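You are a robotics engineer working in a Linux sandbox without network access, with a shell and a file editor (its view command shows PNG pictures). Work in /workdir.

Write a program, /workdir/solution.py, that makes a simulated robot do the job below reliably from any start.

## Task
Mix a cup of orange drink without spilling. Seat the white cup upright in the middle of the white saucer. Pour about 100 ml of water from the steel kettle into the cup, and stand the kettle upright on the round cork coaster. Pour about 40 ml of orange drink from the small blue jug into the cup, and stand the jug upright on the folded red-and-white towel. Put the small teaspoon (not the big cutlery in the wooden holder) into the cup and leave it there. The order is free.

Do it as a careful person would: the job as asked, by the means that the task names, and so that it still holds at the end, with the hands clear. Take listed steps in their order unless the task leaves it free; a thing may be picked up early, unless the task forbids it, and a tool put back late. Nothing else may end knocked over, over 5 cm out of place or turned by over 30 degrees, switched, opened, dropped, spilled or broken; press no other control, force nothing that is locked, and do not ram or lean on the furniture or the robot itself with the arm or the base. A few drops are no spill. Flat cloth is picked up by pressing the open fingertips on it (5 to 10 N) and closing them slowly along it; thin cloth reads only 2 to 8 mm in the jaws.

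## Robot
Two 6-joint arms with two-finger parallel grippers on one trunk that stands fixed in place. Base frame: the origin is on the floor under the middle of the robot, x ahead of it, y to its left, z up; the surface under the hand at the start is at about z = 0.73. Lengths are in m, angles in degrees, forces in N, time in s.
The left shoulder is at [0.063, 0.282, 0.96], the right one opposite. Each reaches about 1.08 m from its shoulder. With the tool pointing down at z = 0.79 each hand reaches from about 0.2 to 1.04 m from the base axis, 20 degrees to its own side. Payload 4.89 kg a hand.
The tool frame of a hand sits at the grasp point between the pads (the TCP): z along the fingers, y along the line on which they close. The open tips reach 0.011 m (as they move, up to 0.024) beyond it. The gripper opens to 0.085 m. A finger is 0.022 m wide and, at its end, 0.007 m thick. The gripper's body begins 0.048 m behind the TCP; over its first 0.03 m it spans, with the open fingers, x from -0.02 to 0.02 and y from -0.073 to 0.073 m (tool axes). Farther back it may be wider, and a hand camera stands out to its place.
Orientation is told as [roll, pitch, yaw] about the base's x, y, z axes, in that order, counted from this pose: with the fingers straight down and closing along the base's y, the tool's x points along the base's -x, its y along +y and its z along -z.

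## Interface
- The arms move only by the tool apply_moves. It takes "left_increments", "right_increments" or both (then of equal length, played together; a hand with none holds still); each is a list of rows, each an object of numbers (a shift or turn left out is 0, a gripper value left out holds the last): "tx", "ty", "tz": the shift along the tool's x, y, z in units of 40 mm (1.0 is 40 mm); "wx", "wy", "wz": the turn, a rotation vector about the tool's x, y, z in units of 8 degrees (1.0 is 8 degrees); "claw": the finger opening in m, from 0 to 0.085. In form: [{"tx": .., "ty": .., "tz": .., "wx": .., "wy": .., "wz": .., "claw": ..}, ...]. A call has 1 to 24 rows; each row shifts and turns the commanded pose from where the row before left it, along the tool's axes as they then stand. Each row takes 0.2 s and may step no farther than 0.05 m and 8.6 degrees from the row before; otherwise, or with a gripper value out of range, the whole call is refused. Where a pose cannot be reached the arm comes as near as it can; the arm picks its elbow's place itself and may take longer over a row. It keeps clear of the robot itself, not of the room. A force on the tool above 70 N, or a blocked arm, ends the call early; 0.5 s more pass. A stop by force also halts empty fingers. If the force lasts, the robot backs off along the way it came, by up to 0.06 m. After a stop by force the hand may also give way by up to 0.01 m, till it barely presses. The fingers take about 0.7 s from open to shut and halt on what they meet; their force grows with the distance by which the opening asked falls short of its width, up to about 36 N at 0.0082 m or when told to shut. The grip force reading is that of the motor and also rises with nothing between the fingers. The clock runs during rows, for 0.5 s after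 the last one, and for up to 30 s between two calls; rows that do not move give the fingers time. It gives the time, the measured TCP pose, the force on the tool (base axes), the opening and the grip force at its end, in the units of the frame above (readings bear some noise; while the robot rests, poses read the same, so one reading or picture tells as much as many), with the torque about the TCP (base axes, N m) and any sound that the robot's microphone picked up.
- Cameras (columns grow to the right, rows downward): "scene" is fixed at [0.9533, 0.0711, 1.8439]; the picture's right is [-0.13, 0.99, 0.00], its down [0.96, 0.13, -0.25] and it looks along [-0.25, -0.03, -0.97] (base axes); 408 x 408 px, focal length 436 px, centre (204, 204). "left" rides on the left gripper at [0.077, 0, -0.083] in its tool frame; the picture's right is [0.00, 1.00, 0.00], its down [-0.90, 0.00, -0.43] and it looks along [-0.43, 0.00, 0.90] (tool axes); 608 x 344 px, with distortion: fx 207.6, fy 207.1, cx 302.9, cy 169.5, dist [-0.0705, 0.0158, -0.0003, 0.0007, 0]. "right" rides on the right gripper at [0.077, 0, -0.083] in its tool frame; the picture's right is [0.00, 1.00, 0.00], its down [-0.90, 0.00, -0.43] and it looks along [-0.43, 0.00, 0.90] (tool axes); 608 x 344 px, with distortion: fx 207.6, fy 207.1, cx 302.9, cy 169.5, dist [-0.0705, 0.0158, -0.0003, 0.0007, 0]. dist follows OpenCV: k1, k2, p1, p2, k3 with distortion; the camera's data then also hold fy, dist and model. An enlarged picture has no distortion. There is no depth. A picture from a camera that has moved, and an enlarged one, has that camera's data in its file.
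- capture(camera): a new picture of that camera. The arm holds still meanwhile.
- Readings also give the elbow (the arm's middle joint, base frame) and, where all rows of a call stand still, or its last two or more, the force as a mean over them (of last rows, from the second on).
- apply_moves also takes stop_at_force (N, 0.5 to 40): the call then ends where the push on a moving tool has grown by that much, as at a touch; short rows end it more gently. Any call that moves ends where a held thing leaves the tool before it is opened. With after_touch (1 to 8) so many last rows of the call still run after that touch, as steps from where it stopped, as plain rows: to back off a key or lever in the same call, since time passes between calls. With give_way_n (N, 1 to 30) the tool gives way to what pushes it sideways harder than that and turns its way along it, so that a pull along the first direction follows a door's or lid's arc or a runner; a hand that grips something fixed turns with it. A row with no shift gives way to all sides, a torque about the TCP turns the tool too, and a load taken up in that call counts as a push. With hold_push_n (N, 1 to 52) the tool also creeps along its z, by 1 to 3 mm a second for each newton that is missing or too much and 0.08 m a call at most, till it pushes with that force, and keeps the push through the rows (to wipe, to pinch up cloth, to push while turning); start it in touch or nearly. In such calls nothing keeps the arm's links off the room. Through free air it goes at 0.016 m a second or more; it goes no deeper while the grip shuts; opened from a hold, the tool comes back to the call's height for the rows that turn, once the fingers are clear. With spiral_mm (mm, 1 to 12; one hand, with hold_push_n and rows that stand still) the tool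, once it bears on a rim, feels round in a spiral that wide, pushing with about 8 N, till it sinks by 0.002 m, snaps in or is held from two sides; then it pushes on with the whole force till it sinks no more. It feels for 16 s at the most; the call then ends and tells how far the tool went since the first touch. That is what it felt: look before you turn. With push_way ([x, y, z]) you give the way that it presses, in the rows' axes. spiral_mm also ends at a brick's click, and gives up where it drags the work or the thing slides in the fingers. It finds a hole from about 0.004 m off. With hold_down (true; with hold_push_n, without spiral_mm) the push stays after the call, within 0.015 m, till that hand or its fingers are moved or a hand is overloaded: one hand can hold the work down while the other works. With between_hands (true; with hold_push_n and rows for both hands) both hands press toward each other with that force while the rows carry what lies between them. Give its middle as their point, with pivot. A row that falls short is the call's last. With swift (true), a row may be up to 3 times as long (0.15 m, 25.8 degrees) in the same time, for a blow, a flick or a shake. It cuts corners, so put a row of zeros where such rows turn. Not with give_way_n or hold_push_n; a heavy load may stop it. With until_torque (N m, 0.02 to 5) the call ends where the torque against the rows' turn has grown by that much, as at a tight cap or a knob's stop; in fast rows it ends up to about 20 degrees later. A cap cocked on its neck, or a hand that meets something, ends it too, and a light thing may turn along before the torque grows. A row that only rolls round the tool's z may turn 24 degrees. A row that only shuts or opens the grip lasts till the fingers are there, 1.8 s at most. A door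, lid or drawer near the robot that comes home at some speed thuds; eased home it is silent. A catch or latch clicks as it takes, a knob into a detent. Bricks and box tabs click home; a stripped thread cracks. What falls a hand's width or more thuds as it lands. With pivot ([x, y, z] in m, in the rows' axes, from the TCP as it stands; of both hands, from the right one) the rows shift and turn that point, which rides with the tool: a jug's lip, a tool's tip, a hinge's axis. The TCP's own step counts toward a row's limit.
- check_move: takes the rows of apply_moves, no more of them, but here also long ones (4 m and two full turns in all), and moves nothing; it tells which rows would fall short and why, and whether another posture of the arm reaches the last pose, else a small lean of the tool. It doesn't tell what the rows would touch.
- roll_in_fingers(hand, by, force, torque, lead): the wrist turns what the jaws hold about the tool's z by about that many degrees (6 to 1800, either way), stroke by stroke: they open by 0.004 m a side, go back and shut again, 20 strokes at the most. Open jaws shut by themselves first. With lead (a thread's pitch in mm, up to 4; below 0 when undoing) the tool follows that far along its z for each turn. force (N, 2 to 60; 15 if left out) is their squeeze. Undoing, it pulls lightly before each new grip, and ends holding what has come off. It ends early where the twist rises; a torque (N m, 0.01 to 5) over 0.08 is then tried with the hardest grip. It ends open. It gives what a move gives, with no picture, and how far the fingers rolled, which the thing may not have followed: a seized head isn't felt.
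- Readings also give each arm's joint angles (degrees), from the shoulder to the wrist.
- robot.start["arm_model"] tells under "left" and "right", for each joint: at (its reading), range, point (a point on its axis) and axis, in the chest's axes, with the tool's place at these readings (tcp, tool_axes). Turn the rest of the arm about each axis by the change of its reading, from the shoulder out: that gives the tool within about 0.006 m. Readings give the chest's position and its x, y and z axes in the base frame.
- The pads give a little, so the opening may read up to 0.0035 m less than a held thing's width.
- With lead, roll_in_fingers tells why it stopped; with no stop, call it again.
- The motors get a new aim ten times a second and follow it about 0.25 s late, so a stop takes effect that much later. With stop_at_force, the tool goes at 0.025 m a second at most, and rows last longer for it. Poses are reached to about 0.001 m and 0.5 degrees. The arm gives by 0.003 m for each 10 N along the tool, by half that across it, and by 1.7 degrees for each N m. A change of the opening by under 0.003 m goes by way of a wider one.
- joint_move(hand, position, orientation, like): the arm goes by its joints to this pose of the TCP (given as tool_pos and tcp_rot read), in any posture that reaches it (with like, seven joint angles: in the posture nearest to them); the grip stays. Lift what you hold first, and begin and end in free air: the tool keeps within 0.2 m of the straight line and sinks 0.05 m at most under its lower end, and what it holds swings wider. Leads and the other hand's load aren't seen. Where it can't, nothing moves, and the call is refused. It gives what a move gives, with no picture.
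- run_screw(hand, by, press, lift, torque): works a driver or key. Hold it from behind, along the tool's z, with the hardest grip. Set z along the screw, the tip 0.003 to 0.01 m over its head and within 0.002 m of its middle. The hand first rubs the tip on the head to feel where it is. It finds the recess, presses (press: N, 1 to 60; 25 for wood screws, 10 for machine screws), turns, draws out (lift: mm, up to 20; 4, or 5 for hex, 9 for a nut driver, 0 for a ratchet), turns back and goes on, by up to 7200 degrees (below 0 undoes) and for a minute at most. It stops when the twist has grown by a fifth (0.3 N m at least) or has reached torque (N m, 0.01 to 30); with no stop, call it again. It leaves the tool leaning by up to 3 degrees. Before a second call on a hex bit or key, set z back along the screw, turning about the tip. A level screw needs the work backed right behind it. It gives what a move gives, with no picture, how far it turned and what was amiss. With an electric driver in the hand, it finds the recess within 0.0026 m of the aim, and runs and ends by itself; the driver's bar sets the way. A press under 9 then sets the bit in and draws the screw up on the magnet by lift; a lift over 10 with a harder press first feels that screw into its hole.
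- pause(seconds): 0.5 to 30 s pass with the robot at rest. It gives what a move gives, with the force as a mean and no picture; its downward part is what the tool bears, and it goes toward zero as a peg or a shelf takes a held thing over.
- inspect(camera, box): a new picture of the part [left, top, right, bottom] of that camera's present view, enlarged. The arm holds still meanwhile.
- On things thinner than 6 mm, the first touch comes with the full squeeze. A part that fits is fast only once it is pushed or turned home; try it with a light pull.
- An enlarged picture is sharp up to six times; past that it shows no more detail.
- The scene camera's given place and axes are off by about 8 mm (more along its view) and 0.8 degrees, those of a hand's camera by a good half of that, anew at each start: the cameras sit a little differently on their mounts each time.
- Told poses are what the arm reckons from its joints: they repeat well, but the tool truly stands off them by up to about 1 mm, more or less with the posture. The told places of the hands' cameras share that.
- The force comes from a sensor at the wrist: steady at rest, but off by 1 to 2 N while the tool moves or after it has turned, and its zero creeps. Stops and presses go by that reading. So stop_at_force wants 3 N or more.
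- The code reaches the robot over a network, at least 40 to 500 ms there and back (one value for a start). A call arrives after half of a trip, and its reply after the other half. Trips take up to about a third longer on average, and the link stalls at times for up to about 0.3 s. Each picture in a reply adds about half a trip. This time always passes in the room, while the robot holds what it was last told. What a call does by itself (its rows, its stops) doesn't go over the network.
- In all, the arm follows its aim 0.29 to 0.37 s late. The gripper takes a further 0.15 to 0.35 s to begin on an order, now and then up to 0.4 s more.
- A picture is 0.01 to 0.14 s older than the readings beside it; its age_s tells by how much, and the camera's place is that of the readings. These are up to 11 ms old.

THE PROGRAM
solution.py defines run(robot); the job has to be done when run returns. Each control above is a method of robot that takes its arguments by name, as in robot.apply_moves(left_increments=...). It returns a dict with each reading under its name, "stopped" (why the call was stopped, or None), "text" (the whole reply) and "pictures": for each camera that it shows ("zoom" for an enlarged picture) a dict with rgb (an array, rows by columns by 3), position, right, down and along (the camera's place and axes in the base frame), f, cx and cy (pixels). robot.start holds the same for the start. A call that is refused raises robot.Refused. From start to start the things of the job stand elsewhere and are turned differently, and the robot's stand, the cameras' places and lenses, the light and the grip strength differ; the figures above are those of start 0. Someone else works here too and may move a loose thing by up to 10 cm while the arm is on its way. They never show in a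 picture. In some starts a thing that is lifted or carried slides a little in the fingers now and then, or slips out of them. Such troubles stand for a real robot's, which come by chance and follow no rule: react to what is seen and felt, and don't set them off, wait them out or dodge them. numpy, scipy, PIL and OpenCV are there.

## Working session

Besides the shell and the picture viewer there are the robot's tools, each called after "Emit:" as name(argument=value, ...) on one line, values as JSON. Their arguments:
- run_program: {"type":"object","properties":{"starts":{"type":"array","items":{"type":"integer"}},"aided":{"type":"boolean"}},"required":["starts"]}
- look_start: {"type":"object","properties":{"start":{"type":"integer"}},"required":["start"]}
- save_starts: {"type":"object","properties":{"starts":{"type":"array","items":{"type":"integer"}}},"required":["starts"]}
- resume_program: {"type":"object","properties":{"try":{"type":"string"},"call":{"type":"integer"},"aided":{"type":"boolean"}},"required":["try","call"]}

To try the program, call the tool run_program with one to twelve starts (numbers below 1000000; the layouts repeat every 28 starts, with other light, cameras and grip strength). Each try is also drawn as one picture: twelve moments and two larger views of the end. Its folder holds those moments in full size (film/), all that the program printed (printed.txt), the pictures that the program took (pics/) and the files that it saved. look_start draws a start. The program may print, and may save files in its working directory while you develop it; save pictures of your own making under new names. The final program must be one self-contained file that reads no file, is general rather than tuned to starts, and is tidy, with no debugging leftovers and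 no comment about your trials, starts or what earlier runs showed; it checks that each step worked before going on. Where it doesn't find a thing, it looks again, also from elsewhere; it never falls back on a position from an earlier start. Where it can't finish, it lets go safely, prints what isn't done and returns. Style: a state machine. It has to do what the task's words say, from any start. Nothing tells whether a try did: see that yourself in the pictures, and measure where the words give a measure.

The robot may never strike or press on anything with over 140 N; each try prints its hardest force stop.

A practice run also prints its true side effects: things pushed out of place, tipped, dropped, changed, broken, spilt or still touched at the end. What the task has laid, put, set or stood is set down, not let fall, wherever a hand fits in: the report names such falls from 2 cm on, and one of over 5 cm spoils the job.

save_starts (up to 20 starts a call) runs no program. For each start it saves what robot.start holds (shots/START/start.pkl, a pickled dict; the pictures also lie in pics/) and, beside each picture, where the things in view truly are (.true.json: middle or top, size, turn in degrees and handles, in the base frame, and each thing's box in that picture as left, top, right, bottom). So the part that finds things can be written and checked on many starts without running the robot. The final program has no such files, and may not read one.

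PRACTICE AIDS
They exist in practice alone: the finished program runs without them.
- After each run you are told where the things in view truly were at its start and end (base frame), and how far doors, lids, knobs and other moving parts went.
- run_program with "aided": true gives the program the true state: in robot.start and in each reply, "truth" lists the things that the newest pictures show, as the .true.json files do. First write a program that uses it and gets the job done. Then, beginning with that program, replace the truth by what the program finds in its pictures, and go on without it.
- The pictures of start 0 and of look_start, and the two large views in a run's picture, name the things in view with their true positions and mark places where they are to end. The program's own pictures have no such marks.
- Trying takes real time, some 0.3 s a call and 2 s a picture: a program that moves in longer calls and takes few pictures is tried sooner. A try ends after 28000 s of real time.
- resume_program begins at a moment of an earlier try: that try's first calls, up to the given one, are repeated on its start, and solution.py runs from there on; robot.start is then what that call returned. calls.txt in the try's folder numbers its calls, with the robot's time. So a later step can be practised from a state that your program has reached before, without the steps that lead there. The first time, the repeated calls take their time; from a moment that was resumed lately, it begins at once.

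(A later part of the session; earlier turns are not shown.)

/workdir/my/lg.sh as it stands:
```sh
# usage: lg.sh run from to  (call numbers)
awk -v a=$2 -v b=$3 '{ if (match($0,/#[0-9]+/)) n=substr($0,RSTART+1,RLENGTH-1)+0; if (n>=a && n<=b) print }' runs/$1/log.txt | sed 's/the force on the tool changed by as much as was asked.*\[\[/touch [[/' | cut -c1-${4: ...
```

```bash
cd /workdir; grep -h -A3 "take \|lower" runs/017_start*/log.txt | grep "take \|lower" | cut -c1-190 | head -70
```

```text
 155.4 #50 take left w0.006 F[-0.2 -0.3 -0.2] z[-0.06  -0.103 -0.993] cup [0.64  0.229 0.73 ] y-161 t0.0 err[0 1 0] dy4.4 true_t0.0
 169.8 #55 lower touch True dz [ 0.537 -0.693  4.824] F[ 0.   0.2 -1.6] w0.006 cup [0.857 0.221 0.74 ] y-161 t0.3 err[0 1 4] dy4.5 true_t1.0
 216.6 #69 take left w0.0708 F[ 0.3  0.2 -0.4] z[-0.305 -0.    -0.952] jug [ 0.554 -0.021  0.73 ] y82 t0.0 err[0 1 0] dy-0.3 true_t0.0
 324.4 #126 lower touch True dz [ 0.117 -0.667 -0.152] F[ 0.1  0.2 -2.7] w0.0652 jug [ 0.575 -0.252  0.746] y47 t0.3 err[3 2 0] dy-0.5 true_t1.0
 557.3 #187 take right w0.0428 F[ 2.7  3.3 -0.3] z[ 0.489  0.208 -0.847] kettle [ 0.921 -0.107  0.73 ] y-12 t0.0 err[ 3  3 -1] dy-0.7 true_t0.0
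 599.8 #200 take right w0.0288 F[-1.7  1.5 -0.3] z[0. 1. 0.] kettle [ 0.905 -0.115  0.73 ] y-49 t0.0 err[-2  2  1] dy-0.5 true_t0.0
 707.5 #275 lower touch True dz [-1.858  1.677  3.41 ] F[ 1.6 -0.6 -8. ] w0.0368 kettle [ 0.728 -0.057  0.739] y-47 t1.4 err[ 3 -1  3] dy-0.1 true_t1.2
 758.9 #292 take left w0.0088 F[-0.4 -0.3  1. ] z[-0. -0. -1.] teaspoon [0.543 0.37  0.73 ] y123 t0.0 err[ 0 -1 -1] dy1.9 true_t5.0
 770.7 #295 lower touch False dz [0.567 0.065 0.548] F[-0.3  0.3 -0.2] w0.0088 teaspoon [0.88  0.188 0.789] y123 t46.1 err[ 1 -3  0] dy2.7 true_t43.0
  87.5 #38 take left w0.0059 F[-0.3  0.8  0.6] z[-0.06  -0.103 -0.993] cup [0.552 0.279 0.73 ] y-90 t0.0 err[-1  0  0] dy-1.1 true_t0.0
 100.7 #43 lower touch True dz [ 0.115 -0.107  0.201] F[-0.9  0.1 -1.4] w0.0059 cup [0.727 0.244 0.735] y-90 t0.1 err[-1  0  0] dy-1.1 true_t0.0
 148.0 #57 take left w0.07 F[ 0.  -0.2  2.3] z[-0.305 -0.    -0.952] jug [ 0.591 -0.008  0.73 ] y139 t0.0 err[-1  0  0] dy-1.2 true_t0.0
 221.7 #109 lower touch True dz [-0.114  0.422  3.56 ] F[ 1.4 -0.1 -2.7] w0.07 jug [ 0.467 -0.215  0.75 ] y-168 t0.3 err[-8 -4  9] dy-0.8 true_t6.0
 140.1 #49 take left w0.006 F[-0.2  0.6  1. ] z[-0.06  -0.103 -0.993] cup [0.672 0.35  0.73 ] y-102 t0.0 err[-2  2  0] dy-0.9 true_t0.0
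 195.6 #66 lower touch True dz [ 0.587 -0.227 30.5  ] F[-0.4 -0.4 -2.4] w0.0053 cup [0.673 0.35  0.761] y-102 t0.1 err[ 1 -2 31] dy-2.8 true_t7.0
 735.4 #198 take right w0.0704 F[-0.4 -0.4 -0.7] z[-0.305 -0.    -0.952] jug [ 0.615 -0.015  0.73 ] y-131 t0.0 err[-2 -1  0] dy0.1 true_t0.0
 755.0 #204 lower touch True dz [ 0.1 -0.4  0.1] F[ 0.  -0.2 -3.1] w0.0704 jug [ 0.616 -0.015  0.73 ] y-131 t0.0 err[-2 -1  0] dy0.1 true_t0.0
 863.6 #236 take right w0.0704 F[ 0.1  0.5 -0.3] z[-0.305 -0.    -0.952] jug [ 0.616 -0.015  0.73 ] y-131 t0.0 err[-1 -1  0] dy-0.0 true_t0.0
 882.9 #242 lower touch True dz [-0.125  0.385 -0.   ] F[ 0.9 -0.1 -2. ] w0.0704 jug [ 0.616 -0.015  0.73 ] y-131 t0.1 err[-1 -2  0] dy-0.0 true_t0.0
 984.1 #274 take right w0.0704 F[-0.7 -0.5  0.1] z[-0.305 -0.    -0.952] jug [ 0.615 -0.015  0.73 ] y-131 t0.0 err[-2 -2  0] dy0.1 true_t0.0
 999.5 #280 lower touch True dz [ 0.123 -0.19   3.903] F[-0.5 -0.3 -3.1] w0.0692 jug [ 0.465 -0.321  0.75 ] y-131 t0.3 err[-2 -3  4] dy0.1 true_t1.0
 144.1 #50 take left w0.0057 F[-0.6 -0.2  0.4] z[-0.06  -0.103 -0.993] cup [0.62  0.243 0.73 ] y-54 t0.0 err[-2  0  0] dy-2.9 true_t0.0
 157.2 #55 lower touch True dz [0.539 0.273 8.6  ] F[-0.2  0.6  0. ] w0.0057 cup [0.814 0.147 0.744] y-54 t0.0 err[0 0 9] dy-3.9 true_t0.0
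 190.6 #67 take left w0.0705 F[0.1 0.8 0.4] z[-0.305 -0.    -0.952] jug [0.633 0.08  0.73 ] y-110 t0.0 err[-1 -2  0] dy-0.1 true_t0.0
 283.0 #122 lower touch True dz [ 0.679  0.454 -0.751] F[ 0.9  0.3 -2.1] w0.0683 jug [ 0.501 -0.331  0.745] y27 t0.2 err[ 1  0 -1] dy0.3 true_t1.0
1227.4 #379 take right w0.0084 F[-0.9  0.1  0. ] z[-0. -0. -1.] teaspoon [ 0.463 -0.081  0.73 ] y-61 t0.0 err[0 0 0] dy1.0 true_t0.0
1239.4 #382 lower touch False dz [-0.293  0.218 -0.338] F[-0.2 -0.4  0. ] w0.0084 teaspoon [0.805 0.182 0.788] y-76 t46.0 err[0 0 1] dy1.3 true_t46.0
 145.1 #50 take left w0.0059 F[-0.2  1.   0.4] z[-0.06  -0.103 -0.993] cup [0.602 0.229 0.73 ] y-90 t0.0 err[-2  0  0] dy-1.3 true_t0.0
 159.6 #55 lower touch True dz [0.222 0.677 0.621] F[-0.4 -0.2 -1.4] w0.0059 cup [0.766 0.204 0.736] y-90 t0.4 err[-2  0  0] dy-1.3 true_t0.0
 200.5 #67 take left w0.07 F[ 0.3  0.  -0.3] z[-0.305 -0.    -0.952] jug [0.587 0.05  0.73 ] y-72 t0.0 err[-1 -1  0] dy-0.1 true_t0.0
 298.8 #127 lower touch True dz [-0.516  1.199  7.844] F[ 0.3  0.2 -3. ] w0.0671 jug [0.587 0.051 0.738] y-72 t0.3 err[ 1 -3  9] dy-0.1 true_t1.0
 414.0 #160 take left w0.0704 F[ 0.1 -0.1  0.3] z[-0.305 -0.    -0.952] jug [0.587 0.054 0.73 ] y-73 t0.0 err[0 0 0] dy-0.7 true_t0.0
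 432.5 #166 lower touch True dz [-0.566  0.092 -0.1  ] F[-0.6 -0.3 -2.1] w0.0704 jug [0.586 0.055 0.73 ] y-73 t0.1 err[0 0 0] dy-0.6 true_t0.0
 547.8 #199 take left w0.07 F[0.3 0.2 0. ] z[-0.305 -0.    -0.952] jug [0.588 0.055 0.73 ] y-73 t0.0 err[ 0 -1  0] dy-0.2 true_t0.0
 565.9 #205 lower touch True dz [ 1.072 -0.257  4.103] F[-0.1  0.  -2.6] w0.0689 jug [0.589 0.054 0.734] y-73 t0.3 err[ 0 -2  5] dy-0.3 true_t1.0
 678.3 #238 take left w0.0704 F[0.2 0.3 0. ] z[-0.305 -0.    -0.952] jug [0.59  0.056 0.73 ] y-74 t0.0 err[1 0 0] dy-0.6 true_t0.0
 696.0 #244 lower touch True dz [ 1.3   -0.699 11.1  ] F[-0.2  0.  -2.1] w0.066 jug [0.592 0.055 0.741] y-74 t0.0 err[ 4 -2 11] dy-3.5 true_t0.0
 805.3 #277 take left w0.0704 F[0.1 0.1 0. ] z[-0.305 -0.    -0.952] jug [0.592 0.058 0.73 ] y-71 t0.0 err[0 0 0] dy-0.4 true_t0.0
 822.7 #284 lower touch True dz [-0.286  0.487  0.595] F[ 0.5 -0.1 -1.9] w0.0704 jug [ 0.515 -0.316  0.747] y-146 t0.2 err[-2 -2  1] dy-0.4 true_t1.0
 160.5 #50 take left w0.0058 F[0.1 0.1 0.2] z[-0.06  -0.103 -0.993] cup [0.555 0.278 0.73 ] y-90 t0.0 err[-1  1  0] dy-3.2 true_t0.0
 175.8 #55 lower touch True dz [-0.169 -0.319  0.2  ] F[ 0.6 -0.2 -1.8] w0.0058 cup [0.704 0.261 0.735] y-90 t0.1 err[-2  1 -1] dy-3.2 true_t0.0
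 241.7 #68 take left w0.0688 F[-0.3  0.5  2.6] z[-0. -0. -1.] jug [0.668 0.106 0.73 ] y-47 t0.0 err[ 1 -1  0] dy-0.5 true_t0.0
 282.7 #79 take left w0.0698 F[0.1 0.8 2.9] z[-0.305 -0.    -0.952] jug [0.667 0.105 0.73 ] y-106 t0.0 err[ 0 -2  0] dy0.2 true_t0.0
 385.0 #128 lower touch True dz [ 0.795 -0.021 -1.337] F[ 0.  -0.5 -2.8] w0.0698 jug [0.668 0.105 0.729] y-106 t0.1 err[-1 -2 -1] dy0.4 true_t0.0
 509.3 #161 take left w0.0706 F[-0.1  0.1  0.4] z[-0.305 -0.    -0.952] jug [0.667 0.106 0.73 ] y-105 t0.0 err[-1 -1  0] dy1.1 true_t0.0
 527.2 #168 lower touch True dz [0.716 0.888 2.026] F[-0.3 -0.5 -2.7] w0.0706 jug [ 0.502 -0.214  0.748] y-105 t0.2 err[-1 -5  3] dy0.2 true_t2.0
 576.5 #183 take right w0.0288 F[-1.9  2.8 -0.2] z[ 0. -1.  0.] kettle [ 0.987 -0.019  0.73 ] y162 t0.0 err[ 2 -1  0] dy0.7 true_t0.0
 692.9 #259 lower touch True dz [ 5.837 -1.393  0.195] F[ 0.3  0.4 -6.9] w0.0292 kettle [ 0.993 -0.021  0.73 ] y162 t2.6 err[-5 -3  4] dy-1.2 true_t0.0
 743.4 #273 take right w0.0292 F[-0.8  0.8 -3.3] z[ 0. -1.  0.] kettle [ 0.99  -0.017  0.73 ] y163 t0.0 err[ 2 -1  0] dy0.1 true_t0.0
 767.0 #280 lower touch True dz [-1.13  -2.159  3.069] F[ 0.2  0.6 -9.2] w0.0328 kettle [ 0.729 -0.249  0.739] y88 t1.1 err[ 0 -3  0] dy0.2 true_t2.0
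 820.2 #297 take left w0.0083 F[-0.1  0.4  0.2] z[-0. -0. -1.] teaspoon [0.472 0.412 0.73 ] y-150 t0.0 err[-1  1 -1] dy0.4 true_t3.0
 832.3 #300 lower touch False dz [ 0.333 -0.507 -0.399] F[ 0.2 -0.3 -0.4] w0.0083 teaspoon [0.737 0.277 0.788] y-150 t45.9 err[1 2 0] dy-0.5 true_t45.0
 140.4 #49 take left w0.0055 F[ 0.4 -0.4 -0.1] z[-0.06  -0.103 -0.993] cup [0.584 0.094 0.73 ] y147 t0.0 err[ 2 -1  0] dy-2.6 true_t0.0
 154.1 #54 lower touch True dz [ 0.132 -0.651  0.15 ] F[-0.1 -0.7 -1.5] w0.0055 cup [0.761 0.146 0.735] y147 t0.2 err[2 0 0] dy-2.6 true_t0.0
 190.7 #67 take right w0.0699 F[ 0.9 -1.1  0.6] z[-0.305 -0.    -0.952] jug [ 0.366 -0.005  0.73 ] y-34 t0.0 err[2 0 0] dy-0.8 true_t0.0
 150.1 #51 take left w0.0061 F[0.6 0.  0.7] z[-0.06  -0.103 -0.993] cup [0.625 0.291 0.73 ] y-175 t0.0 err[-1  1  0] dy-0.7 true_t0.0
 164.5 #56 lower touch True dz [0.201 0.048 0.646] F[ 0.2  0.  -1.7] w0.0061 cup [0.788 0.18  0.736] y-175 t0.2 err[-1  1  0] dy-0.6 true_t0.0
 206.1 #69 take left w0.0699 F[-0.1  0.8  2. ] z[-0.305 -0.    -0.952] jug [0.49  0.004 0.73 ] y-151 t0.0 err[-1 -1  0] dy0.8 true_t0.0
 137.7 #49 take left w0.0059 F[-0.1  0.6  0.3] z[-0.06  -0.103 -0.993] cup [0.568 0.178 0.73 ] y-90 t0.0 err[-1  0  0] dy-2.2 true_t0.0
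 150.4 #54 lower touch True dz [0.373 0.466 0.298] F[ 0.1  0.2 -1.3] w0.0059 cup [0.728 0.157 0.735] y-90 t0.2 err[-2  0 -1] dy-2.1 true_t0.0
 191.3 #66 take left w0.0703 F[-0.2  0.1 -0.4] z[-0.305 -0.    -0.952] jug [0.55 0.02 0.73] y24 t0.0 err[0 1 0] dy-0.7 true_t0.0
 282.6 #133 lower touch True dz [-0.284 -0.555  0.548] F[ 0.2  0.1 -1.8] w0.07 jug [ 0.572 -0.34   0.747] y-180 t0.3 err[-2  0  0] dy-0.5 true_t1.0
 328.5 #148 take right w0.0283 F[ 1.2  0.  -0.5] z[ 0. -1.  0.] kettle [ 0.928 -0.183  0.73 ] y110 t0.0 err[ 3 -1  1] dy0.1 true_t0.0
 429.6 #247 lower touch True dz [-2.775 -1.267 46.234] F[-0.8  0.1 -6.2] w0.0403 kettle [ 0.925 -0.184  0.776] y110 t0.8 err[62 19 53] dy17.6 true_t18.2
 147.5 #50 take left w0.0056 F[-0.6 -0.6  0.1] z[-0.06  -0.103 -0.993] cup [0.57  0.279 0.73 ] y-60 t0.0 err[-1  1  0] dy-3.3 true_t0.0
 163.2 #55 lower touch True dz [0.287 0.022 0.325] F[ 0.2 -0.4 -1.7] w0.0056 cup [0.821 0.214 0.735] y-30 t0.1 err[-1  1  0] dy-3.4 true_t0.0
 228.1 #68 take right w0.0692 F[-1.  -0.7  0.3] z[-0. -0. -1.] jug [0.674 0.    0.73 ] y-25 t0.0 err[0 0 0] dy0.5 true_t0.0
 269.7 #80 take left w0.0704 F[-0.2  0.4 -0.3] z[-0.305 -0.    -0.952] jug [0.674 0.001 0.73 ] y35 t0.0 err[2 1 0] dy0.5 true_t0.0
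 348.7 #126 lower touch True dz [-0.103 -0.766  6.242] F[-0.1 -0.3 -2.5] w0.066 jug [ 0.433 -0.226  0.752] y85 t0.2 err[ 1 -2  7] dy1.5 true_t2.0
 394.7 #141 take right w0.0284 F[-0.7  1.4 -3.2] z[0. 1. 0.] kettle [ 0.898 -0.04   0.73 ] y-80 t0.0 err[ 2  4 -1] dy-0.6 true_t0.0
```

```bash
cd /workdir; bash my/lg.sh 017_start5 140 260 170 | grep -v "gauge\|tip" | head -60; for s in 0 2 6; do echo; grep -A400 pour_water runs/017_start$s/log.txt | grep "track\|take\|lower" | grep kettle | cut -c1-150 | awk 'NR<=7 || NR%6==0 || /lower/ || /take/' | head -24; done
```

```text
 301.3 #141 spot True 0.76 0.82 kettle [ 0.926 -0.182  0.73 ] y110 t0.0 err[0 1 1] dy0.1 true_t0.0
 321.3 #146 glance True 0.53 kettle [ 0.928 -0.183  0.73 ] y110 t0.0 err[1 0 1] dy0.1 true_t0.0
 328.5 #148 take right w0.0283 F[ 1.2  0.  -0.5] z[ 0. -1.  0.] kettle [ 0.928 -0.183  0.73 ] y110 t0.0 err[ 3 -1  1] dy0.1 true_t0.0
 337.0 #150 find_rim rim0.91 cup [0.729 0.156 0.735] y-90 t0.0 err[-1 -1  0] dy-2.2 true_t0.0
 345.6 #153 track True 0.78 kettle [0.49  0.136 0.798] y172 t32.7 err[-4 -9  0] dy-2.3 true_t33.9 w0.0431
 349.6 #155 track True 0.84 kettle [0.531 0.156 0.816] y-180 t33.7 err[-3 -7  0] dy-1.6 true_t35.2 w0.0431
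 352.6 #157 track True 0.78 kettle [0.524 0.161 0.818] y-179 t47.2 err[-1 -4  1] dy-0.8 true_t48.2 w0.0423
 352.6 #158 find_rim rim0.95 cup [0.728 0.155 0.735] y-90 t0.0 err[-1 -2  0] dy-2.2 true_t0.0
 352.6 #158 dose az 0 eye [0.142 0.251 0.386]
 357.8 #162 track True 0.79 kettle [0.53  0.159 0.821] y-178 t47.5 err[-1 -5  1] dy-1.2 true_t48.1 w0.0375
 360.3 #165 track True 0.79 kettle [0.517 0.15  0.82 ] y-177 t51.5 err[-1 -4  0] dy-0.9 true_t51.9 w0.0364
 362.5 #168 track True 0.77 kettle [0.515 0.151 0.824] y-177 t55.0 err[-2 -4  0] dy-0.8 true_t54.9 w0.0356
 365.4 #171 track True 0.78 kettle [0.518 0.147 0.825] y-178 t56.0 err[-1 -6  0] dy-1.3 true_t56.6 w0.0339
 368.4 #174 track True 0.75 kettle [0.519 0.154 0.826] y-179 t56.6 err[-1 -4  0] dy-1.2 true_t56.7 w0.0325
 370.5 #177 track True 0.78 kettle [0.537 0.152 0.819] y-179 t50.1 err[-1 -6  0] dy-1.4 true_t50.7 w0.0283
 373.6 #180 track True 0.75 kettle [0.528 0.154 0.819] y-179 t49.8 err[-1 -4  0] dy-1.0 true_t50.3 w0.0269
 375.9 #183 track True 0.76 kettle [0.512 0.157 0.824] y-180 t55.1 err[-1 -4  0] dy-0.8 true_t55.4 w0.0269
 378.0 #186 track True 0.73 kettle [0.51  0.154 0.825] y180 t58.1 err[-2 -6 -1] dy-0.9 true_t58.2 w0.0269
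 380.2 #189 track True 0.76 kettle [0.509 0.158 0.828] y180 t60.0 err[-1 -6  0] dy-1.0 true_t60.3 w0.0269
 382.2 #192 track True 0.71 kettle [0.508 0.157 0.829] y179 t61.6 err[-2 -8 -2] dy-1.1 true_t61.5 w0.0269
 383.9 #195 track True 0.73 kettle [0.51  0.158 0.829] y179 t62.4 err[-1 -7 -2] dy-0.9 true_t62.5 w0.0272
 385.5 #198 track True 0.74 kettle [0.508 0.158 0.832] y179 t63.5 err[-2 -7 -2] dy-1.0 true_t63.6 w0.0272
 387.1 #201 track True 0.73 kettle [0.51  0.157 0.83 ] y180 t63.8 err[-2 -8 -1] dy-1.0 true_t64.0 w0.0272
 388.8 #204 track True 0.69 kettle [0.51  0.157 0.831] y-180 t64.0 err[-2 -7 -2] dy-0.9 true_t64.0 w0.0272
 390.4 #207 track True 0.71 kettle [0.508 0.154 0.834] y-180 t65.3 err[-2 -7 -1] dy-0.9 true_t65.1 w0.0272
 392.1 #210 track True 0.75 kettle [0.508 0.159 0.837] y-180 t66.9 err[ 0 -2  0] dy-0.8 true_t66.3 w0.0272
 394.0 #213 track True 0.76 kettle [0.51  0.153 0.835] y-179 t67.3 err[ 0 -2  0] dy-0.5 true_t66.8 w0.0272
 395.8 #216 track True 0.73 kettle [0.511 0.15  0.829] y-177 t66.9 err[-1 -2 -1] dy-0.8 true_t66.0 w0.0272
 397.6 #219 track True 0.74 kettle [0.507 0.145 0.834] y-177 t67.6 err[-2 -3  0] dy-1.0 true_t66.6 w0.0272
 399.3 #222 track True 0.73 kettle [0.509 0.146 0.834] y-178 t68.0 err[ 0 -2  1] dy-0.5 true_t67.7 w0.0277
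 401.0 #225 track True 0.77 kettle [0.509 0.145 0.834] y-178 t68.8 err[ 0 -2  0] dy-0.5 true_t68.2 w0.0277
 402.4 #228 track True 0.74 kettle [0.506 0.146 0.834] y-178 t69.2 err[ 0 -3  1] dy-0.6 true_t68.8 w0.0277
 404.1 #231 track True 0.76 kettle [0.507 0.146 0.835] y-178 t69.7 err[ 0 -3  0] dy-0.5 true_t69.4 w0.0277
 405.5 #234 track True 0.76 kettle [0.509 0.148 0.834] y-178 t69.6 err[-1 -2  0] dy-0.6 true_t68.9 w0.0277
 413.6 #240 track True 0.78 kettle [0.513 0.152 0.827] y-180 t48.9 err[ 0 -4  1] dy-0.9 true_t49.6 w0.0277
 416.9 #242 track True 0.77 kettle [0.514 0.147 0.822] y178 t37.5 err[-2 -7  2] dy-1.5 true_t39.6 w0.0308
 420.2 #244 track True 0.83 kettle [0.518 0.139 0.817] y176 t24.1 err[ -8 -16  -1] dy-3.6 true_t26.3 w0.0344
 420.2 #244 PRINT The cup holds 106 ml of water.
 420.2 #244 park_kettle ======== real 2190
 429.6 #247 STOP stopped in row 3 (right hand): touch [[-0.5, -0.1, 0.8], [-0.8, 0.1, -6.2]]
 429.6 #247 lower touch True dz [-2.775 -1.267 46.234] F[-0.8  0.1 -6.2] w0.0403 kettle [ 0.925 -0.184  0.776] y110 t0.8 err[62 19 53] dy17.6 true_t18.2
 442.8 #252 PRINT park_kettle: joint_move was refused: the controller broke the call off; the robot may have moved
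 442.8 #252 recover ======== real 2871
 447.8 #253 PRINT recover: the right arm did not get through: it fell short
 447.8 #253 recover ======== real 2964
 447.8 #253 survey ======== real 2964
 450.7 #255 Traceback (most recent call last):
  File "solution.py", line 1752, in run
    Job(robot).run()
    ~~~~~~~~~~~~~~^^
  File "solution.py", line 1522, in run
    state = state()
  File "solution.py", line 1719, in g
    r = f(self, *a, **k)
  File "solution.py", line 1536, in survey
    missing = self.eyes.survey([thing for thing in self.room.things if thing not in covered])
  File "solution.py", line 1719, in g
    r = f(self, *a, **k)
  File "solution.py", line 1064, in survey
    views.append(self.look(self.arms[side], np.array(target), 0.25, 0.55, steep, above=14))

 557.3 #187 take right w0.0428 F[ 2.7  3.3 -0.3] z[ 0.489  0.208 -0.847] kettle [ 0.921 -0.107  0.73 ] y-12 t0.0 err[ 3  3 -1] dy-0.7 true_t0.0
 599.8 #200 take right w0.0288 F[-1.7  1.5 -0.3] z[0. 1. 0.] kettle [ 0.905 -0.115  0.73 ] y-49 t0.0 err[-2  2  1] dy-0.5 true_t0.0
 608.9 #204 track True 0.75 kettle [0.913 0.036 0.822] y-71 t20.7 err[-2  2  5] dy0.8 true_t21.2 w0.0344
 613.0 #206 track True 0.81 kettle [0.929 0.027 0.816] y-73 t34.1 err[ 2 -1  2] dy0.2 true_t33.9 w0.0348
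 616.8 #208 track True 0.78 kettle [0.926 0.034 0.815] y-72 t43.7 err[5 0 2] dy-0.5 true_t43.7 w0.032
 624.6 #213 track True 0.77 kettle [0.924 0.032 0.818] y-73 t44.9 err[3 0 1] dy-0.4 true_t44.8 w0.0296
 628.2 #216 track True 0.81 kettle [0.926 0.03  0.817] y-74 t46.2 err[ 6 -1  0] dy-0.6 true_t45.5 w0.0276
 644.6 #231 track True 0.82 kettle [0.926 0.01  0.828] y-73 t60.9 err[ 6 -1 -1] dy0.5 true_t60.6 w0.0276
 661.0 #249 track True 0.89 kettle [0.926 0.008 0.833] y-73 t67.1 err[ 6 -1 -1] dy-0.2 true_t66.6 w0.0284
 687.7 #268 track True 0.79 kettle [0.924 0.015 0.818] y-77 t27.7 err[3 0 2] dy0.1 true_t27.8 w0.0324
 707.5 #275 lower touch True dz [-1.858  1.677  3.41 ] F[ 1.6 -0.6 -8. ] w0.0368 kettle [ 0.728 -0.057  0.739] y-47 t1.4 err[ 3 -1  3] dy-0.1 true_t1.

 576.5 #183 take right w0.0288 F[-1.9  2.8 -0.2] z[ 0. -1.  0.] kettle [ 0.987 -0.019  0.73 ] y162 t0.0 err[ 2 -1  0] dy0.7 true_t0.0
 594.4 #188 track True 0.77 kettle [0.512 0.252 0.818] y179 t18.6 err[-4 -5  2] dy-0.8 true_t19.3 w0.0324
 598.7 #190 track True 0.79 kettle [0.506 0.258 0.814] y180 t34.0 err[-2 -5  1] dy-1.2 true_t34.7 w0.0324
 602.4 #192 track True 0.81 kettle [0.514 0.265 0.817] y-180 t42.5 err[-1 -5  0] dy-0.8 true_t43.0 w0.0295
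 609.6 #197 track True 0.79 kettle [0.508 0.262 0.815] y-179 t43.5 err[-1 -4  1] dy-0.8 true_t44.4 w0.0284
 613.2 #200 track True 0.78 kettle [0.496 0.26  0.818] y-172 t47.6 err[ 0 -4  1] dy-0.8 true_t48.4 w0.0292
 617.2 #203 track True 0.8 kettle [0.489 0.233 0.823] y-172 t53.3 err[-1 -2  1] dy-0.6 true_t53.4 w0.0292
 633.0 #218 track True 0.77 kettle [0.486 0.235 0.83 ] y-174 t61.8 err[-1 -6  0] dy-0.6 true_t62.3 w0.0288
 650.6 #236 track True 0.74 kettle [0.484 0.241 0.835] y-176 t67.9 err[-1 -4  0] dy-0.4 true_t67.5 w0.0288
 677.2 #255 track True 0.82 kettle [0.501 0.253 0.819] y-180 t23.4 err[-4 -7  0] dy-1.6 true_t24.7 w0.0292
 692.9 #259 lower touch True dz [ 5.837 -1.393  0.195] F[ 0.3  0.4 -6.9] w0.0292 kettle [ 0.993 -0.021  0.73 ] y162 t2.6 err[-5 -3  4] dy-1.2 true_t0.
 743.4 #273 take right w0.0292 F[-0.8  0.8 -3.3] z[ 0. -1.  0.] kettle [ 0.99  -0.017  0.73 ] y163 t0.0 err[ 2 -1  0] dy0.1 true_t0.0
 767.0 #280 lower touch True dz [-1.13  -2.159  3.069] F[ 0.2  0.6 -9.2] w0.0328 kettle [ 0.729 -0.249  0.739] y88 t1.1 err[ 0 -3  0] dy0.2 true_t2.0

 394.7 #141 take right w0.0284 F[-0.7  1.4 -3.2] z[0. 1. 0.] kettle [ 0.898 -0.04   0.73 ] y-80 t0.0 err[ 2  4 -1] dy-0.6 true_t0.0
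 403.1 #145 track True 0.73 kettle [ 0.831 -0.001  0.816] y-80 t26.5 err[-2  0  1] dy0.7 true_t25.6 w0.0384
 406.4 #147 track True 0.85 kettle [0.84  0.017 0.816] y-84 t32.8 err[-1  2  3] dy-0.0 true_t33.1 w0.0384
 410.0 #149 track True 0.74 kettle [0.847 0.003 0.816] y-84 t47.8 err[0 1 2] dy-0.0 true_t48.0 w0.0381
 416.0 #154 track True 0.74 kettle [0.848 0.011 0.82 ] y-85 t49.2 err[1 0 1] dy-0.3 true_t48.9 w0.0348
 419.4 #157 track True 0.79 kettle [0.846 0.018 0.82 ] y-86 t48.2 err[1 0 1] dy-0.2 true_t47.9 w0.0308
 422.8 #160 track True 0.81 kettle [0.845 0.013 0.819] y-86 t49.1 err[2 1 1] dy-0.8 true_t48.9 w0.0284
 437.8 #175 track True 0.81 kettle [ 0.846 -0.006  0.83 ] y-84 t61.4 err[2 0 1] dy0.1 true_t61.2 w0.0264
 451.5 #193 track True 0.87 kettle [ 0.845 -0.006  0.833] y-84 t67.3 err[0 0 0] dy-0.4 true_t66.2 w0.0264
 474.9 #213 track True 0.86 kettle [0.837 0.012 0.827] y-84 t35.3 err[-1  1  1] dy0.0 true_t34.9 w0.0269
 498.8 #222 lower touch True dz [-0.922  3.001  8.189] F[ 0.4 -0.5 -8. ] w0.0411 kettle [ 0.7   -0.233  0.744] y-83 t1.7 err[ -2 -10   9] dy3.7 true_t
```

```bash
cd /workdir; cat my/t_k2.py; python my/t_k2.py 017_start0 017_start2 017_start5 017_start6 016_start0 016_start5 016_start27 2>&1 | cut -c1-150 | awk 'NR<=150' | head -130
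```

```text
exec(open('/workdir/my/v.py').read())
import re
for d in sys.argv[1:]:
    R=Run(d); W={int(m[1]):float(m[2]) for m in re.finditer(r'#(\d+) track .*kettle.* w([\d.]+)',open(R.d+'/log.txt').read())}; out=[]; last=None
    for m in R.meta:
        if m['n'] in W:
            side=list(m['grasps'])[0]; T=m['true']['kettle']; g=np.linalg.inv(T)@m['tools'][side]; sd=np.sign(g[1,2])
            g0=pointing((0.147,0.022*sd,0.145),sd*Y,Z); r=Rotation.from_matrix(g[:3,:3]@g0[:3,:3].T).as_rotvec(degrees=True); o=(g[:3,3]-g0[:3,3])*1000
            if W[m['n']]!=last: out.append(f"t{tilt_of(T):.0f} w{W[m['n']]*1000:.1f} s{r[1]:.1f} ({r[0]*sd:.0f},{r[2]*sd:.0f}) [{o[0]:.0f},{o[1]*sd:.0f},{o[2]:.0f}]")
            last=W[m['n']]
    print(d,' | '.join(out))
017_start0 t21 w34.4 s8.4 (2,-1) [-3,-1,-3] | t34 w34.8 s8.8 (2,-0) [-2,-1,-2] | t44 w32.0 s4.4 (1,0) [-3,-1,-1] | t45 w29.6 s0.5 (1,2) [-3,0,-0] | t4
017_start2 t19 w32.4 s5.7 (1,-1) [-2,-1,-2] | t43 w29.5 s-0.1 (1,1) [-4,-1,-1] | t44 w28.4 s-3.7 (1,2) [-3,0,0] | t48 w29.2 s-4.0 (6,8) [-6,3,1] | t59
017_start5 t34 w43.1 s21.0 (0,-7) [-0,-1,-7] | t48 w42.3 s20.1 (-0,-6) [-0,-1,-7] | t48 w37.5 s14.8 (1,-4) [-0,-1,-5] | t52 w36.4 s13.5 (1,-4) [-1,-2,
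017_start6 t26 w38.4 s13.3 (2,-4) [-2,1,-3] | t48 w38.1 s13.3 (2,-4) [-2,0,-3] | t49 w34.8 s9.0 (1,-2) [-3,-0,-2] | t48 w30.8 s3.2 (2,-1) [-3,-1,-0] |
016_start0 
016_start5 t8 w34.4 s8.6 (1,-4) [-1,-1,-3] | t27 w34.7 s9.3 (1,-4) [-1,-1,-3] | t46 w35.6 s10.4 (1,-5) [-1,-0,-3] | t49 w34.4 s9.3 (1,-4) [-1,-0,-3] |
016_start27 
```

```bash
cd /workdir; python my/t_k2.py 017_start0 017_start2 017_start5 017_start6 016_start5 2>&1; ls runs/017_start6/film runs/017_start5/film; cat runs/017_start0/log.txt | grep -n "" | sed -n '/pour_water/,$p' | grep -v "track\|gauge\|tip" | cut -c1-200 | head -70
```

```text
017_start0 t21 w34.4 s8.4 (2,-1) [-3,-1,-3] | t34 w34.8 s8.8 (2,-0) [-2,-1,-2] | t44 w32.0 s4.4 (1,0) [-3,-1,-1] | t45 w29.6 s0.5 (1,2) [-3,0,-0] | t45 w27.6 s-3.6 (1,3) [-3,-1,0] | t49 w26.8 s-5.1 (1,3) [-4,-1,0] | t54 w27.2 s-5.4 (2,4) [-4,-1,1] | t57 w27.6 s-6.0 (2,4) [-4,0,1] | t62 w28.0 s-5.9 (2,5) [-4,-0,1] | t65 w28.4 s-6.2 (1,5) [-4,-0,0] | t35 w28.8 s-5.7 (2,5) [-4,1,2] | t28 w32.4 s2.2 (7,9) [-6,4,0] | t7 w36.4 s9.1 (8,8) [-7,3,-0]
017_start2 t19 w32.4 s5.7 (1,-1) [-2,-1,-2] | t43 w29.5 s-0.1 (1,1) [-4,-1,-1] | t44 w28.4 s-3.7 (1,2) [-3,0,0] | t48 w29.2 s-4.0 (6,8) [-6,3,1] | t59 w28.8 s-4.6 (6,8) [-6,3,1] | t49 w28.4 s-6.2 (4,7) [-6,4,1] | t25 w29.2 s-1.4 (5,7) [-5,5,-0] | t2 w32.8 s5.7 (1,-0) [-3,-0,-2]
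017_start5 t34 w43.1 s21.0 (0,-7) [-0,-1,-7] | t48 w42.3 s20.1 (-0,-6) [-0,-1,-7] | t48 w37.5 s14.8 (1,-4) [-0,-1,-5] | t52 w36.4 s13.5 (1,-4) [-1,-2,-5] | t55 w35.6 s12.5 (1,-3) [-1,-1,-4] | t57 w33.9 s10.8 (1,-3) [-1,-1,-6] | t57 w32.5 s7.9 (1,-4) [-1,-1,-6] | t51 w28.3 s-1.1 (0,-2) [-1,2,-2] | t50 w26.9 s-6.1 (1,-3) [-1,5,1] | t62 w27.2 s-6.6 (1,-4) [-1,4,1] | t68 w27.7 s-9.9 (5,-3) [-0,8,4] | t40 w30.8 s-3.8 (5,-5) [1,6,2] | t26 w34.4 s0.7 (5,-8) [2,6,1]
017_start6 t26 w38.4 s13.3 (2,-4) [-2,1,-3] | t48 w38.1 s13.3 (2,-4) [-2,0,-3] | t49 w34.8 s9.0 (1,-2) [-3,-0,-2] | t48 w30.8 s3.2 (2,-1) [-3,-1,-0] | t49 w28.4 s-0.7 (1,-0) [-3,-0,0] | t50 w26.4 s-4.6 (1,1) [-3,-0,1] | t54 w26.0 s-5.4 (1,1) [-4,-0,1] | t57 w26.4 s-5.7 (1,1) [-4,1,1] | t59 w26.0 s-5.8 (1,1) [-4,0,1] | t61 w26.4 s-5.7 (1,1) [-3,-0,1] | t35 w26.9 s-5.5 (1,1) [-4,0,1] | t26 w29.9 s1.7 (2,1) [-3,0,1] | t10 w38.1 s12.4 (3,-2) [-3,1,-3]
016_start5 t8 w34.4 s8.6 (1,-4) [-1,-1,-3] | t27 w34.7 s9.3 (1,-4) [-1,-1,-3] | t46 w35.6 s10.4 (1,-5) [-1,-0,-3] | t49 w34.4 s9.3 (1,-4) [-1,-0,-3] | t49 w33.9 s7.8 (1,-4) [-1,-1,-2] | t49 w32.8 s6.5 (1,-3) [-2,0,-3] | t48 w30.8 s3.5 (0,-2) [-2,-1,-1] | t48 w30.5 s2.6 (0,-2) [-2,0,-1] | t49 w29.7 s1.5 (1,-2) [-2,-1,-1] | t49 w29.1 s0.4 (0,-1) [-2,0,-0] | t50 w28.3 s-0.7 (0,-1) [-2,1,-0] | t49 w28.0 s-2.4 (0,-0) [-3,-0,0] | t50 w27.2 s-3.3 (-0,-0) [-2,1,0] | t50 w26.9 s-4.7 (-0,0) [-3,-0,0] | t51 w26.3 s-4.9 (-0,1) [-3,1,-0] | t54 w26.0 s-5.3 (0,1) [-2,1,0] | t70 w26.9 s-9.5 (8,3) [-3,2,3] | t70 w28.0 s-10.6 (9,1) [-3,4,3] | t77 w28.3 s-11.6 (8,-1) [-2,5,4] | t79 w28.8 s-12.7 (8,-1) [-2,6,4] | t83 w29.1 s-12.9 (8,-2) [-2,5,4] | t83 w29.7 s-13.8 (8,-2) [-1,5,5] | t9 w26.9 s-4.9 (5,2) [-5,7,2] | t4 w31.1 s3.6 (0,-4) [-2,1,-2]
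runs/017_start5/film:
00_0s.png
01_17s.png
02_49s.png
03_96s.png
04_117s.png
05_145s.png
06_191s.png
07_229s.png
08_272s.png
09_329s.png
10_389s.png
11_451s.png

runs/017_start6/film:
00_0s.png
01_19s.png
02_55s.png
03_100s.png
04_133s.png
05_163s.png
06_233s.png
07_277s.png
08_343s.png
09_407s.png
10_505s.png
11_592s.png
74: 340.2 #132 pour_water ======== real 1118
75: 344.4 #134 spot True 0.8 0.91 kettle [ 0.922 -0.107  0.73 ] y-12 t0.0 err[2 0 1] dy0.1 true_t0.0
76: 344.4 #134 PRINT pour_water: no pinch can turn the kettle
77: 344.4 #134 recover ======== real 1130
78: 353.1 #135 survey ======== real 1144
79: 410.8 #156 survey wall 1.100 missing []
80:    cup [0.86  0.223 0.735] y-161 t0.0 err[2 3 0] dy4.4 true_t0.0
81:    jug [ 0.574 -0.253  0.746] y48 t0.0 err[ 1  1 -1] dy0.2 true_t0.0
82:    kettle [ 0.923 -0.106  0.73 ] y-12 t0.0 err[3 1 1] dy0.4 true_t0.0
83:    teaspoon [0.542 0.375 0.73 ] y123 t0.0 err[1 4 0] dy-0.5 true_t0.0
84:    cutlery holder [1.043 0.205 0.73 ] y-0 t0.0
85:    saucer [0.857 0.222 0.73 ] y-0 t0.0 err[2 0 0]
86:    towel [ 0.579 -0.249  0.73 ] y86 t0.0 err[ 3 -1  0]
87:    coaster [ 0.729 -0.058  0.73 ] y-9 t0.0 err[ 3 -2  0]
88: 410.8 #156 pour_water ======== real 1296
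89: 444.2 #158 spot True 0.8 0.91 kettle [ 0.922 -0.107  0.73 ] y-12 t0.0 err[2 0 1] dy0.2 true_t0.0
90: 444.2 #158 PRINT pour_water: no pinch can turn the kettle
91: 444.2 #158 recover ======== real 1344
92: 452.5 #159 survey ======== real 1356
93: 508.3 #180 survey wall 1.103 missing []
94:    cup [0.86  0.223 0.735] y-161 t0.0 err[2 3 0] dy4.4 true_t0.0
95:    jug [ 0.574 -0.253  0.746] y48 t0.0 err[ 2  0 -1] dy0.1 true_t0.0
96:    kettle [ 0.923 -0.106  0.73 ] y-12 t0.0 err[3 1 1] dy0.3 true_t0.0
97:    teaspoon [0.541 0.375 0.73 ] y122 t0.0 err[0 4 0] dy-1.0 true_t0.0
98:    cutlery holder [1.043 0.204 0.73 ] y-1 t0.0
99:    saucer [0.857 0.222 0.73 ] y-0 t0.0 err[2 0 0]
100:    towel [ 0.575 -0.251  0.73 ] y87 t0.0 err[-1 -3  0]
101:    coaster [ 0.729 -0.058  0.73 ] y-10 t0.0 err[ 3 -2  0]
102: 508.3 #180 pour_water ======== real 1517
103: 540.4 #182 spot True 0.8 0.89 kettle [ 0.922 -0.107  0.73 ] y-12 t0.0 err[2 0 1] dy0.3 true_t0.0
104: 550.2 #185 glance True 0.46 kettle [ 0.921 -0.107  0.73 ] y-12 t0.0 err[0 1 1] dy0.3 true_t0.0
105: 557.3 #187 take right w0.0428 F[ 2.7  3.3 -0.3] z[ 0.489  0.208 -0.847] kettle [ 0.921 -0.107  0.73 ] y-12 t0.0 err[ 3  3 -1] dy-0.7 true_t0.0
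106: 574.9 #193 spot True 0.83 0.83 kettle [ 0.908 -0.116  0.73 ] y-49 t0.0 err[2 0 1] dy-0.5 true_t0.0
107: 592.3 #198 glance True 0.54 kettle [ 0.905 -0.115  0.73 ] y-49 t0.0 err[0 1 1] dy-0.5 true_t0.0
108: 599.8 #200 take right w0.0288 F[-1.7  1.5 -0.3] z[0. 1. 0.] kettle [ 0.905 -0.115  0.73 ] y-49 t0.0 err[-2  2  1] dy-0.5 true_t0.0
109: 604.4 #202 find_rim rim0.99 cup [0.862 0.219 0.735] y-161 t0.0 err[ 3 -1  0] dy4.4 true_t0.0
113: 616.8 #209 find_rim rim0.88 cup [0.861 0.22  0.735] y-161 t0.0 err[3 0 0] dy4.4 true_t0.0
114: 616.8 #209 dose az 108 eye [-0.273  0.078  0.386]
169: 687.7 #268 PRINT The cup holds 96 ml of water.
170: 687.7 #268 park_kettle ======== real 2774
171: 696.7 #271 spot True 0.87 0.6 coaster [ 0.73  -0.059  0.73 ] y-17 t0.0 err[ 4 -3  0]
173: 707.5 #275 STOP stopped in row 18 (right hand): the force on the tool changed by as much as was asked; the commanded pose now lies on the row's line, as far along as the tool got [[0.8, -0.1, 0.0
174: 707.5 #275 lower touch True dz [-1.858  1.677  3.41 ] F[ 1.6 -0.6 -8. ] w0.0368 kettle [ 0.728 -0.057  0.739] y-47 t1.4 err[ 3 -1  3] dy-0.1 true_t1.2
175: 731.0 #282 spot True 0.79 0.83 kettle [ 0.727 -0.059  0.736] y-46 t0.0 err[3 0 1] dy-0.4 true_t0.0
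176: 731.0 #282 spot False 0.04 0.0 coaster [ 0.729 -0.058  0.73 ] y-13 t0.0 err[ 3 -3  0]
177: 731.0 #282 add_spoon ======== real 2862
178: 741.6 #285 spot True 0.59 rim0.95 cup [0.86  0.219 0.735] y-161 t0.0 err[ 1 -1  0] dy4.4 true_t0.0
179: 745.9 #287 spot True 0.71 0.68 teaspoon [0.543 0.369 0.73 ] y123 t0.0 err[ 2 -2  0] dy-0.1 true_t0.0
180: 752.2 #290 glance True 0.74 teaspoon [0.543 0.37  0.73 ] y123 t0.0 err[ 2 -1  0] dy-0.1 true_t0.0
181: 758.9 #292 take left w0.0088 F[-0.4 -0.3  1. ] z[-0. -0. -1.] teaspoon [0.543 0.37  0.73 ] y123 t0.0 err[ 0 -1 -1] dy1.9 true_t5.0
182: 770.7 #295 lower touch False dz [0.567 0.065 0.548] F[-0.3  0.3 -0.2] w0.0088 teaspoon [0.88  0.188 0.789] y123 t46.1 err[ 1 -3  0] dy2.7 true_t43.0
183: 779.4 #299 spot True 0.65 rim0.95 cup [0.86  0.219 0.735] y-161 t0.0 err[ 1 -1  0] dy4.4 true_t0.0
184: 779.4 #299 verify ======== real 2973
185: 783.1 #301 spot True 0.66 rim0.95 cup [0.859 0.219 0.735] y-161 t0.0 err[ 1 -1  0] dy4.4 true_t0.0
186: 783.1 #301 spot True 0.54 0.97 saucer [0.857 0.222 0.73 ] y-1 t0.0 err[ 2  0 -6]
187: 795.9 #304 spot True 0.8 0.84 kettle [ 0.727 -0.059  0.736] y-46 t0.0 err[3 0 1] dy-0.4 true_t0.0
188: 795.9 #304 spot False 0.04 0.0 coaster [ 0.729 -0.058  0.73 ] y-13 t0.0 err[ 3 -3  0]
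189: 800.3 #306 spot True 0.9 0.92 jug [ 0.575 -0.254  0.746] y48 t0.0 err[ 2  0 -1] dy0.1 true_t0.0
190: 800.3 #306 spot True 0.63 0.42 towel [ 0.58  -0.251  0.73 ] y86 t0.0 err[ 4 -3  0]
191: 800.3 #306 finish ======== real 3017
```

```bash
cd /workdir; export OMP_NUM_THREADS=1; (python my/fake.py 2 0 10 > /tmp/a.txt & python my/fake.py 5 12 15 22 1 > /tmp/b.txt; wait); cat /tmp/a.txt /tmp/b.txt | cut -c1-400; cat my/t_why.py; grep -v "^    " runs/017_start15/log.txt | sed -n '/pour_water/,$p' | grep -v "survey\|recover" | cut -c1-200 | head -20
```

```text
2: cpu 157 sim 455 pics 117 | cup l; jug l y-46 -0,-0,-10; jug l y-106 -3,-0,-10; az-24 eye-66/29/0.49; kettle r y161 0,-10,0; az0 eye60/36/0.39; teaspoon l
0: cpu 14 sim 465 pics 117 | cup l; jug l y82 -3,-0,-10; az-132 eye42/44/0.34; kettle r y-12 5,2,-8; kettle r y-57 0,10,0; az108 eye57/36/0.39; teaspoon l
10: cpu 21 sim 453 pics 117 | cup l; jug r y-131 -3,-0,-10; az120 eye-45/44/0.34; kettle r y89 2,-6,-8; kettle r y119 0,-10,0; az-12 eye87/36/0.39; teaspoon l
5: cpu 36 sim 426 pics 115 | cup l; jug l y24 -3,-0,-10; az0 eye-90/44/0.34; kettle r y110 0,-10,0; az0 eye60/36/0.39; teaspoon l
12: cpu 28 sim 475 pics 117 | cup l; jug l y-110 -3,-0,-10; az-156 eye81/43/0.29; kettle r y-15 5,2,-8; kettle r y-60 0,10,0; az84 eye51/36/0.39; teaspoon r
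15: cpu 35 sim 452 pics 117 | cup l; jug l y-72 -3,-0,-10; az12 eye-87/43/0.29; kettle r y-23 5,4,-8; kettle r y-68 0,10,0; az84 eye51/36/0.39; teaspoon l
22: cpu 5 sim 200 pics 51 | cup l; jug r y-33 -3,-0,-10; az132 eye-72/43/0.29; !! park_jug: no way back for the jug x1; !! recover: no way back for the jug x5 FAIL
1: cpu 37 sim 479 pics 117 | cup l; jug l y140 -3,-0,-10; az12 eye-87/43/0.29; kettle l y14 5,-2,-8; kettle l y44 0,-10,0; az-84 eye-51/36/0.39; teaspoon l
import sys; A=sys.argv[1:]; sys.argv=['x']
exec(open('/workdir/my/fake.py').read().split("if __name__")[0])
print=builtins.print
np.set_printoptions(precision=3,suppress=True,linewidth=170)
def setup(n,seated=True):
    j=Job(FakeRobot(n)); L=layout(n); wall=WALLS[n%28][0]; L['cutlery holder']=standing((wall-0.055,WALLS[n%28][1],TABLE),0)
    for t in j.room.things: t.pose=L[t.name]
    j.room.floor=TABLE; j.room.wall=wall
    if seated: j.cup.pose=standing(j.cup.goal,yaw_of(j.cup.pose))
    return j
def why(j,hold,poses,spare=()):
    q=hold.angles(poses)
    if q is None:
        k=[hold.angles(p[None]) is not None for p in poses]
        return 'ik'+(''.join('.' if o else 'x' for o in k[::max(1,len(k)//6)]))
    with supposed(hold.thing,None):
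        s=j.room.slack(hold.arm,q,hold.thing.widths[1],hold.load,(*spare,*j.room.flat_things),j.room.partner(hold.arm).bulk_at_home)
    return 'ok' if s.min()>-0.002 else f'c{s.min()*1000:.0f}@{s.argmin()}'
if A and A[0]=='jug':
  for n in map(int,A[1:]):
    j=setup(n); print(n,'jug',j.jug.place[:2],round(yaw_of(j.jug.pose)),'cup',j.cup.place[:2],'kettle',j.kettle.place[:2])
    for arm in j.room.arms:
        for g in j.jug.grasps()[:1]:
            h=Hold(arm,j.jug,g); r=[]
            for az in range(-180,180,30):
                t=j.planner.tilted(j.jug,az,0,j.jug.last_tilt); w=why(j,h,t)
                if w=='ok':
                    way=j.room.carry_way(h,j.jug.pose,t[0]); w='noway' if way is None else 'nopost' if j.planner.pour_post(h,az,way,t) is None else 'OK'
                r.append(f'{az}:{w}')
            print(' ',arm.side,j.room.admits(h,j.jug.pose),' '.join(r))
 840.2 #290 pour_water ======== real 2288
 844.2 #292 spot True 0.81 0.88 kettle [ 0.943 -0.094  0.73 ] y-23 t0.0 err[ 1 -1  1] dy0.4 true_t0.0
 858.1 #295 glance True 0.6 kettle [ 0.943 -0.095  0.73 ] y-23 t0.0 err[ 1 -1  1] dy0.4 true_t0.0
 864.7 #297 PRINT pour_water: the fingers missed the kettle
 928.4 #322 pour_water ======== real 2530
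 956.9 #324 spot True 0.82 0.88 kettle [ 0.942 -0.095  0.73 ] y-21 t0.0 err[2 0 1] dy-0.5 true_t0.0
 973.4 #327 glance True 0.63 kettle [ 0.941 -0.095  0.73 ] y-21 t0.0 err[1 0 1] dy-0.5 true_t0.0
 979.9 #329 PRINT pour_water: the fingers missed the kettle
1046.5 #354 pour_water ======== real 2822
1073.2 #356 spot True 0.82 0.88 kettle [ 0.941 -0.096  0.73 ] y-20 t0.0 err[2 0 1] dy-0.2 true_t0.0
1090.4 #359 glance True 0.64 kettle [ 0.94  -0.096  0.73 ] y-20 t0.0 err[1 0 1] dy-0.2 true_t0.0
1096.8 #361 PRINT pour_water: the fingers missed the kettle
1162.7 #386 pour_water ======== real 3062
1195.7 #388 spot True 0.82 0.88 kettle [ 0.94  -0.097  0.73 ] y-19 t0.0 err[2 0 1] dy-0.1 true_t0.0
1212.8 #391 glance True 0.63 kettle [ 0.939 -0.097  0.73 ] y-19 t0.0 err[ 2 -1  1] dy-0.1 true_t0.0
1219.3 #393 PRINT pour_water: the fingers missed the kettle
1289.2 #415 Traceback (most recent call last):
  File "solution.py", line 1752, in run
  File "solution.py", line 1522, in run
  File "solution.py", line 1719, in g
```

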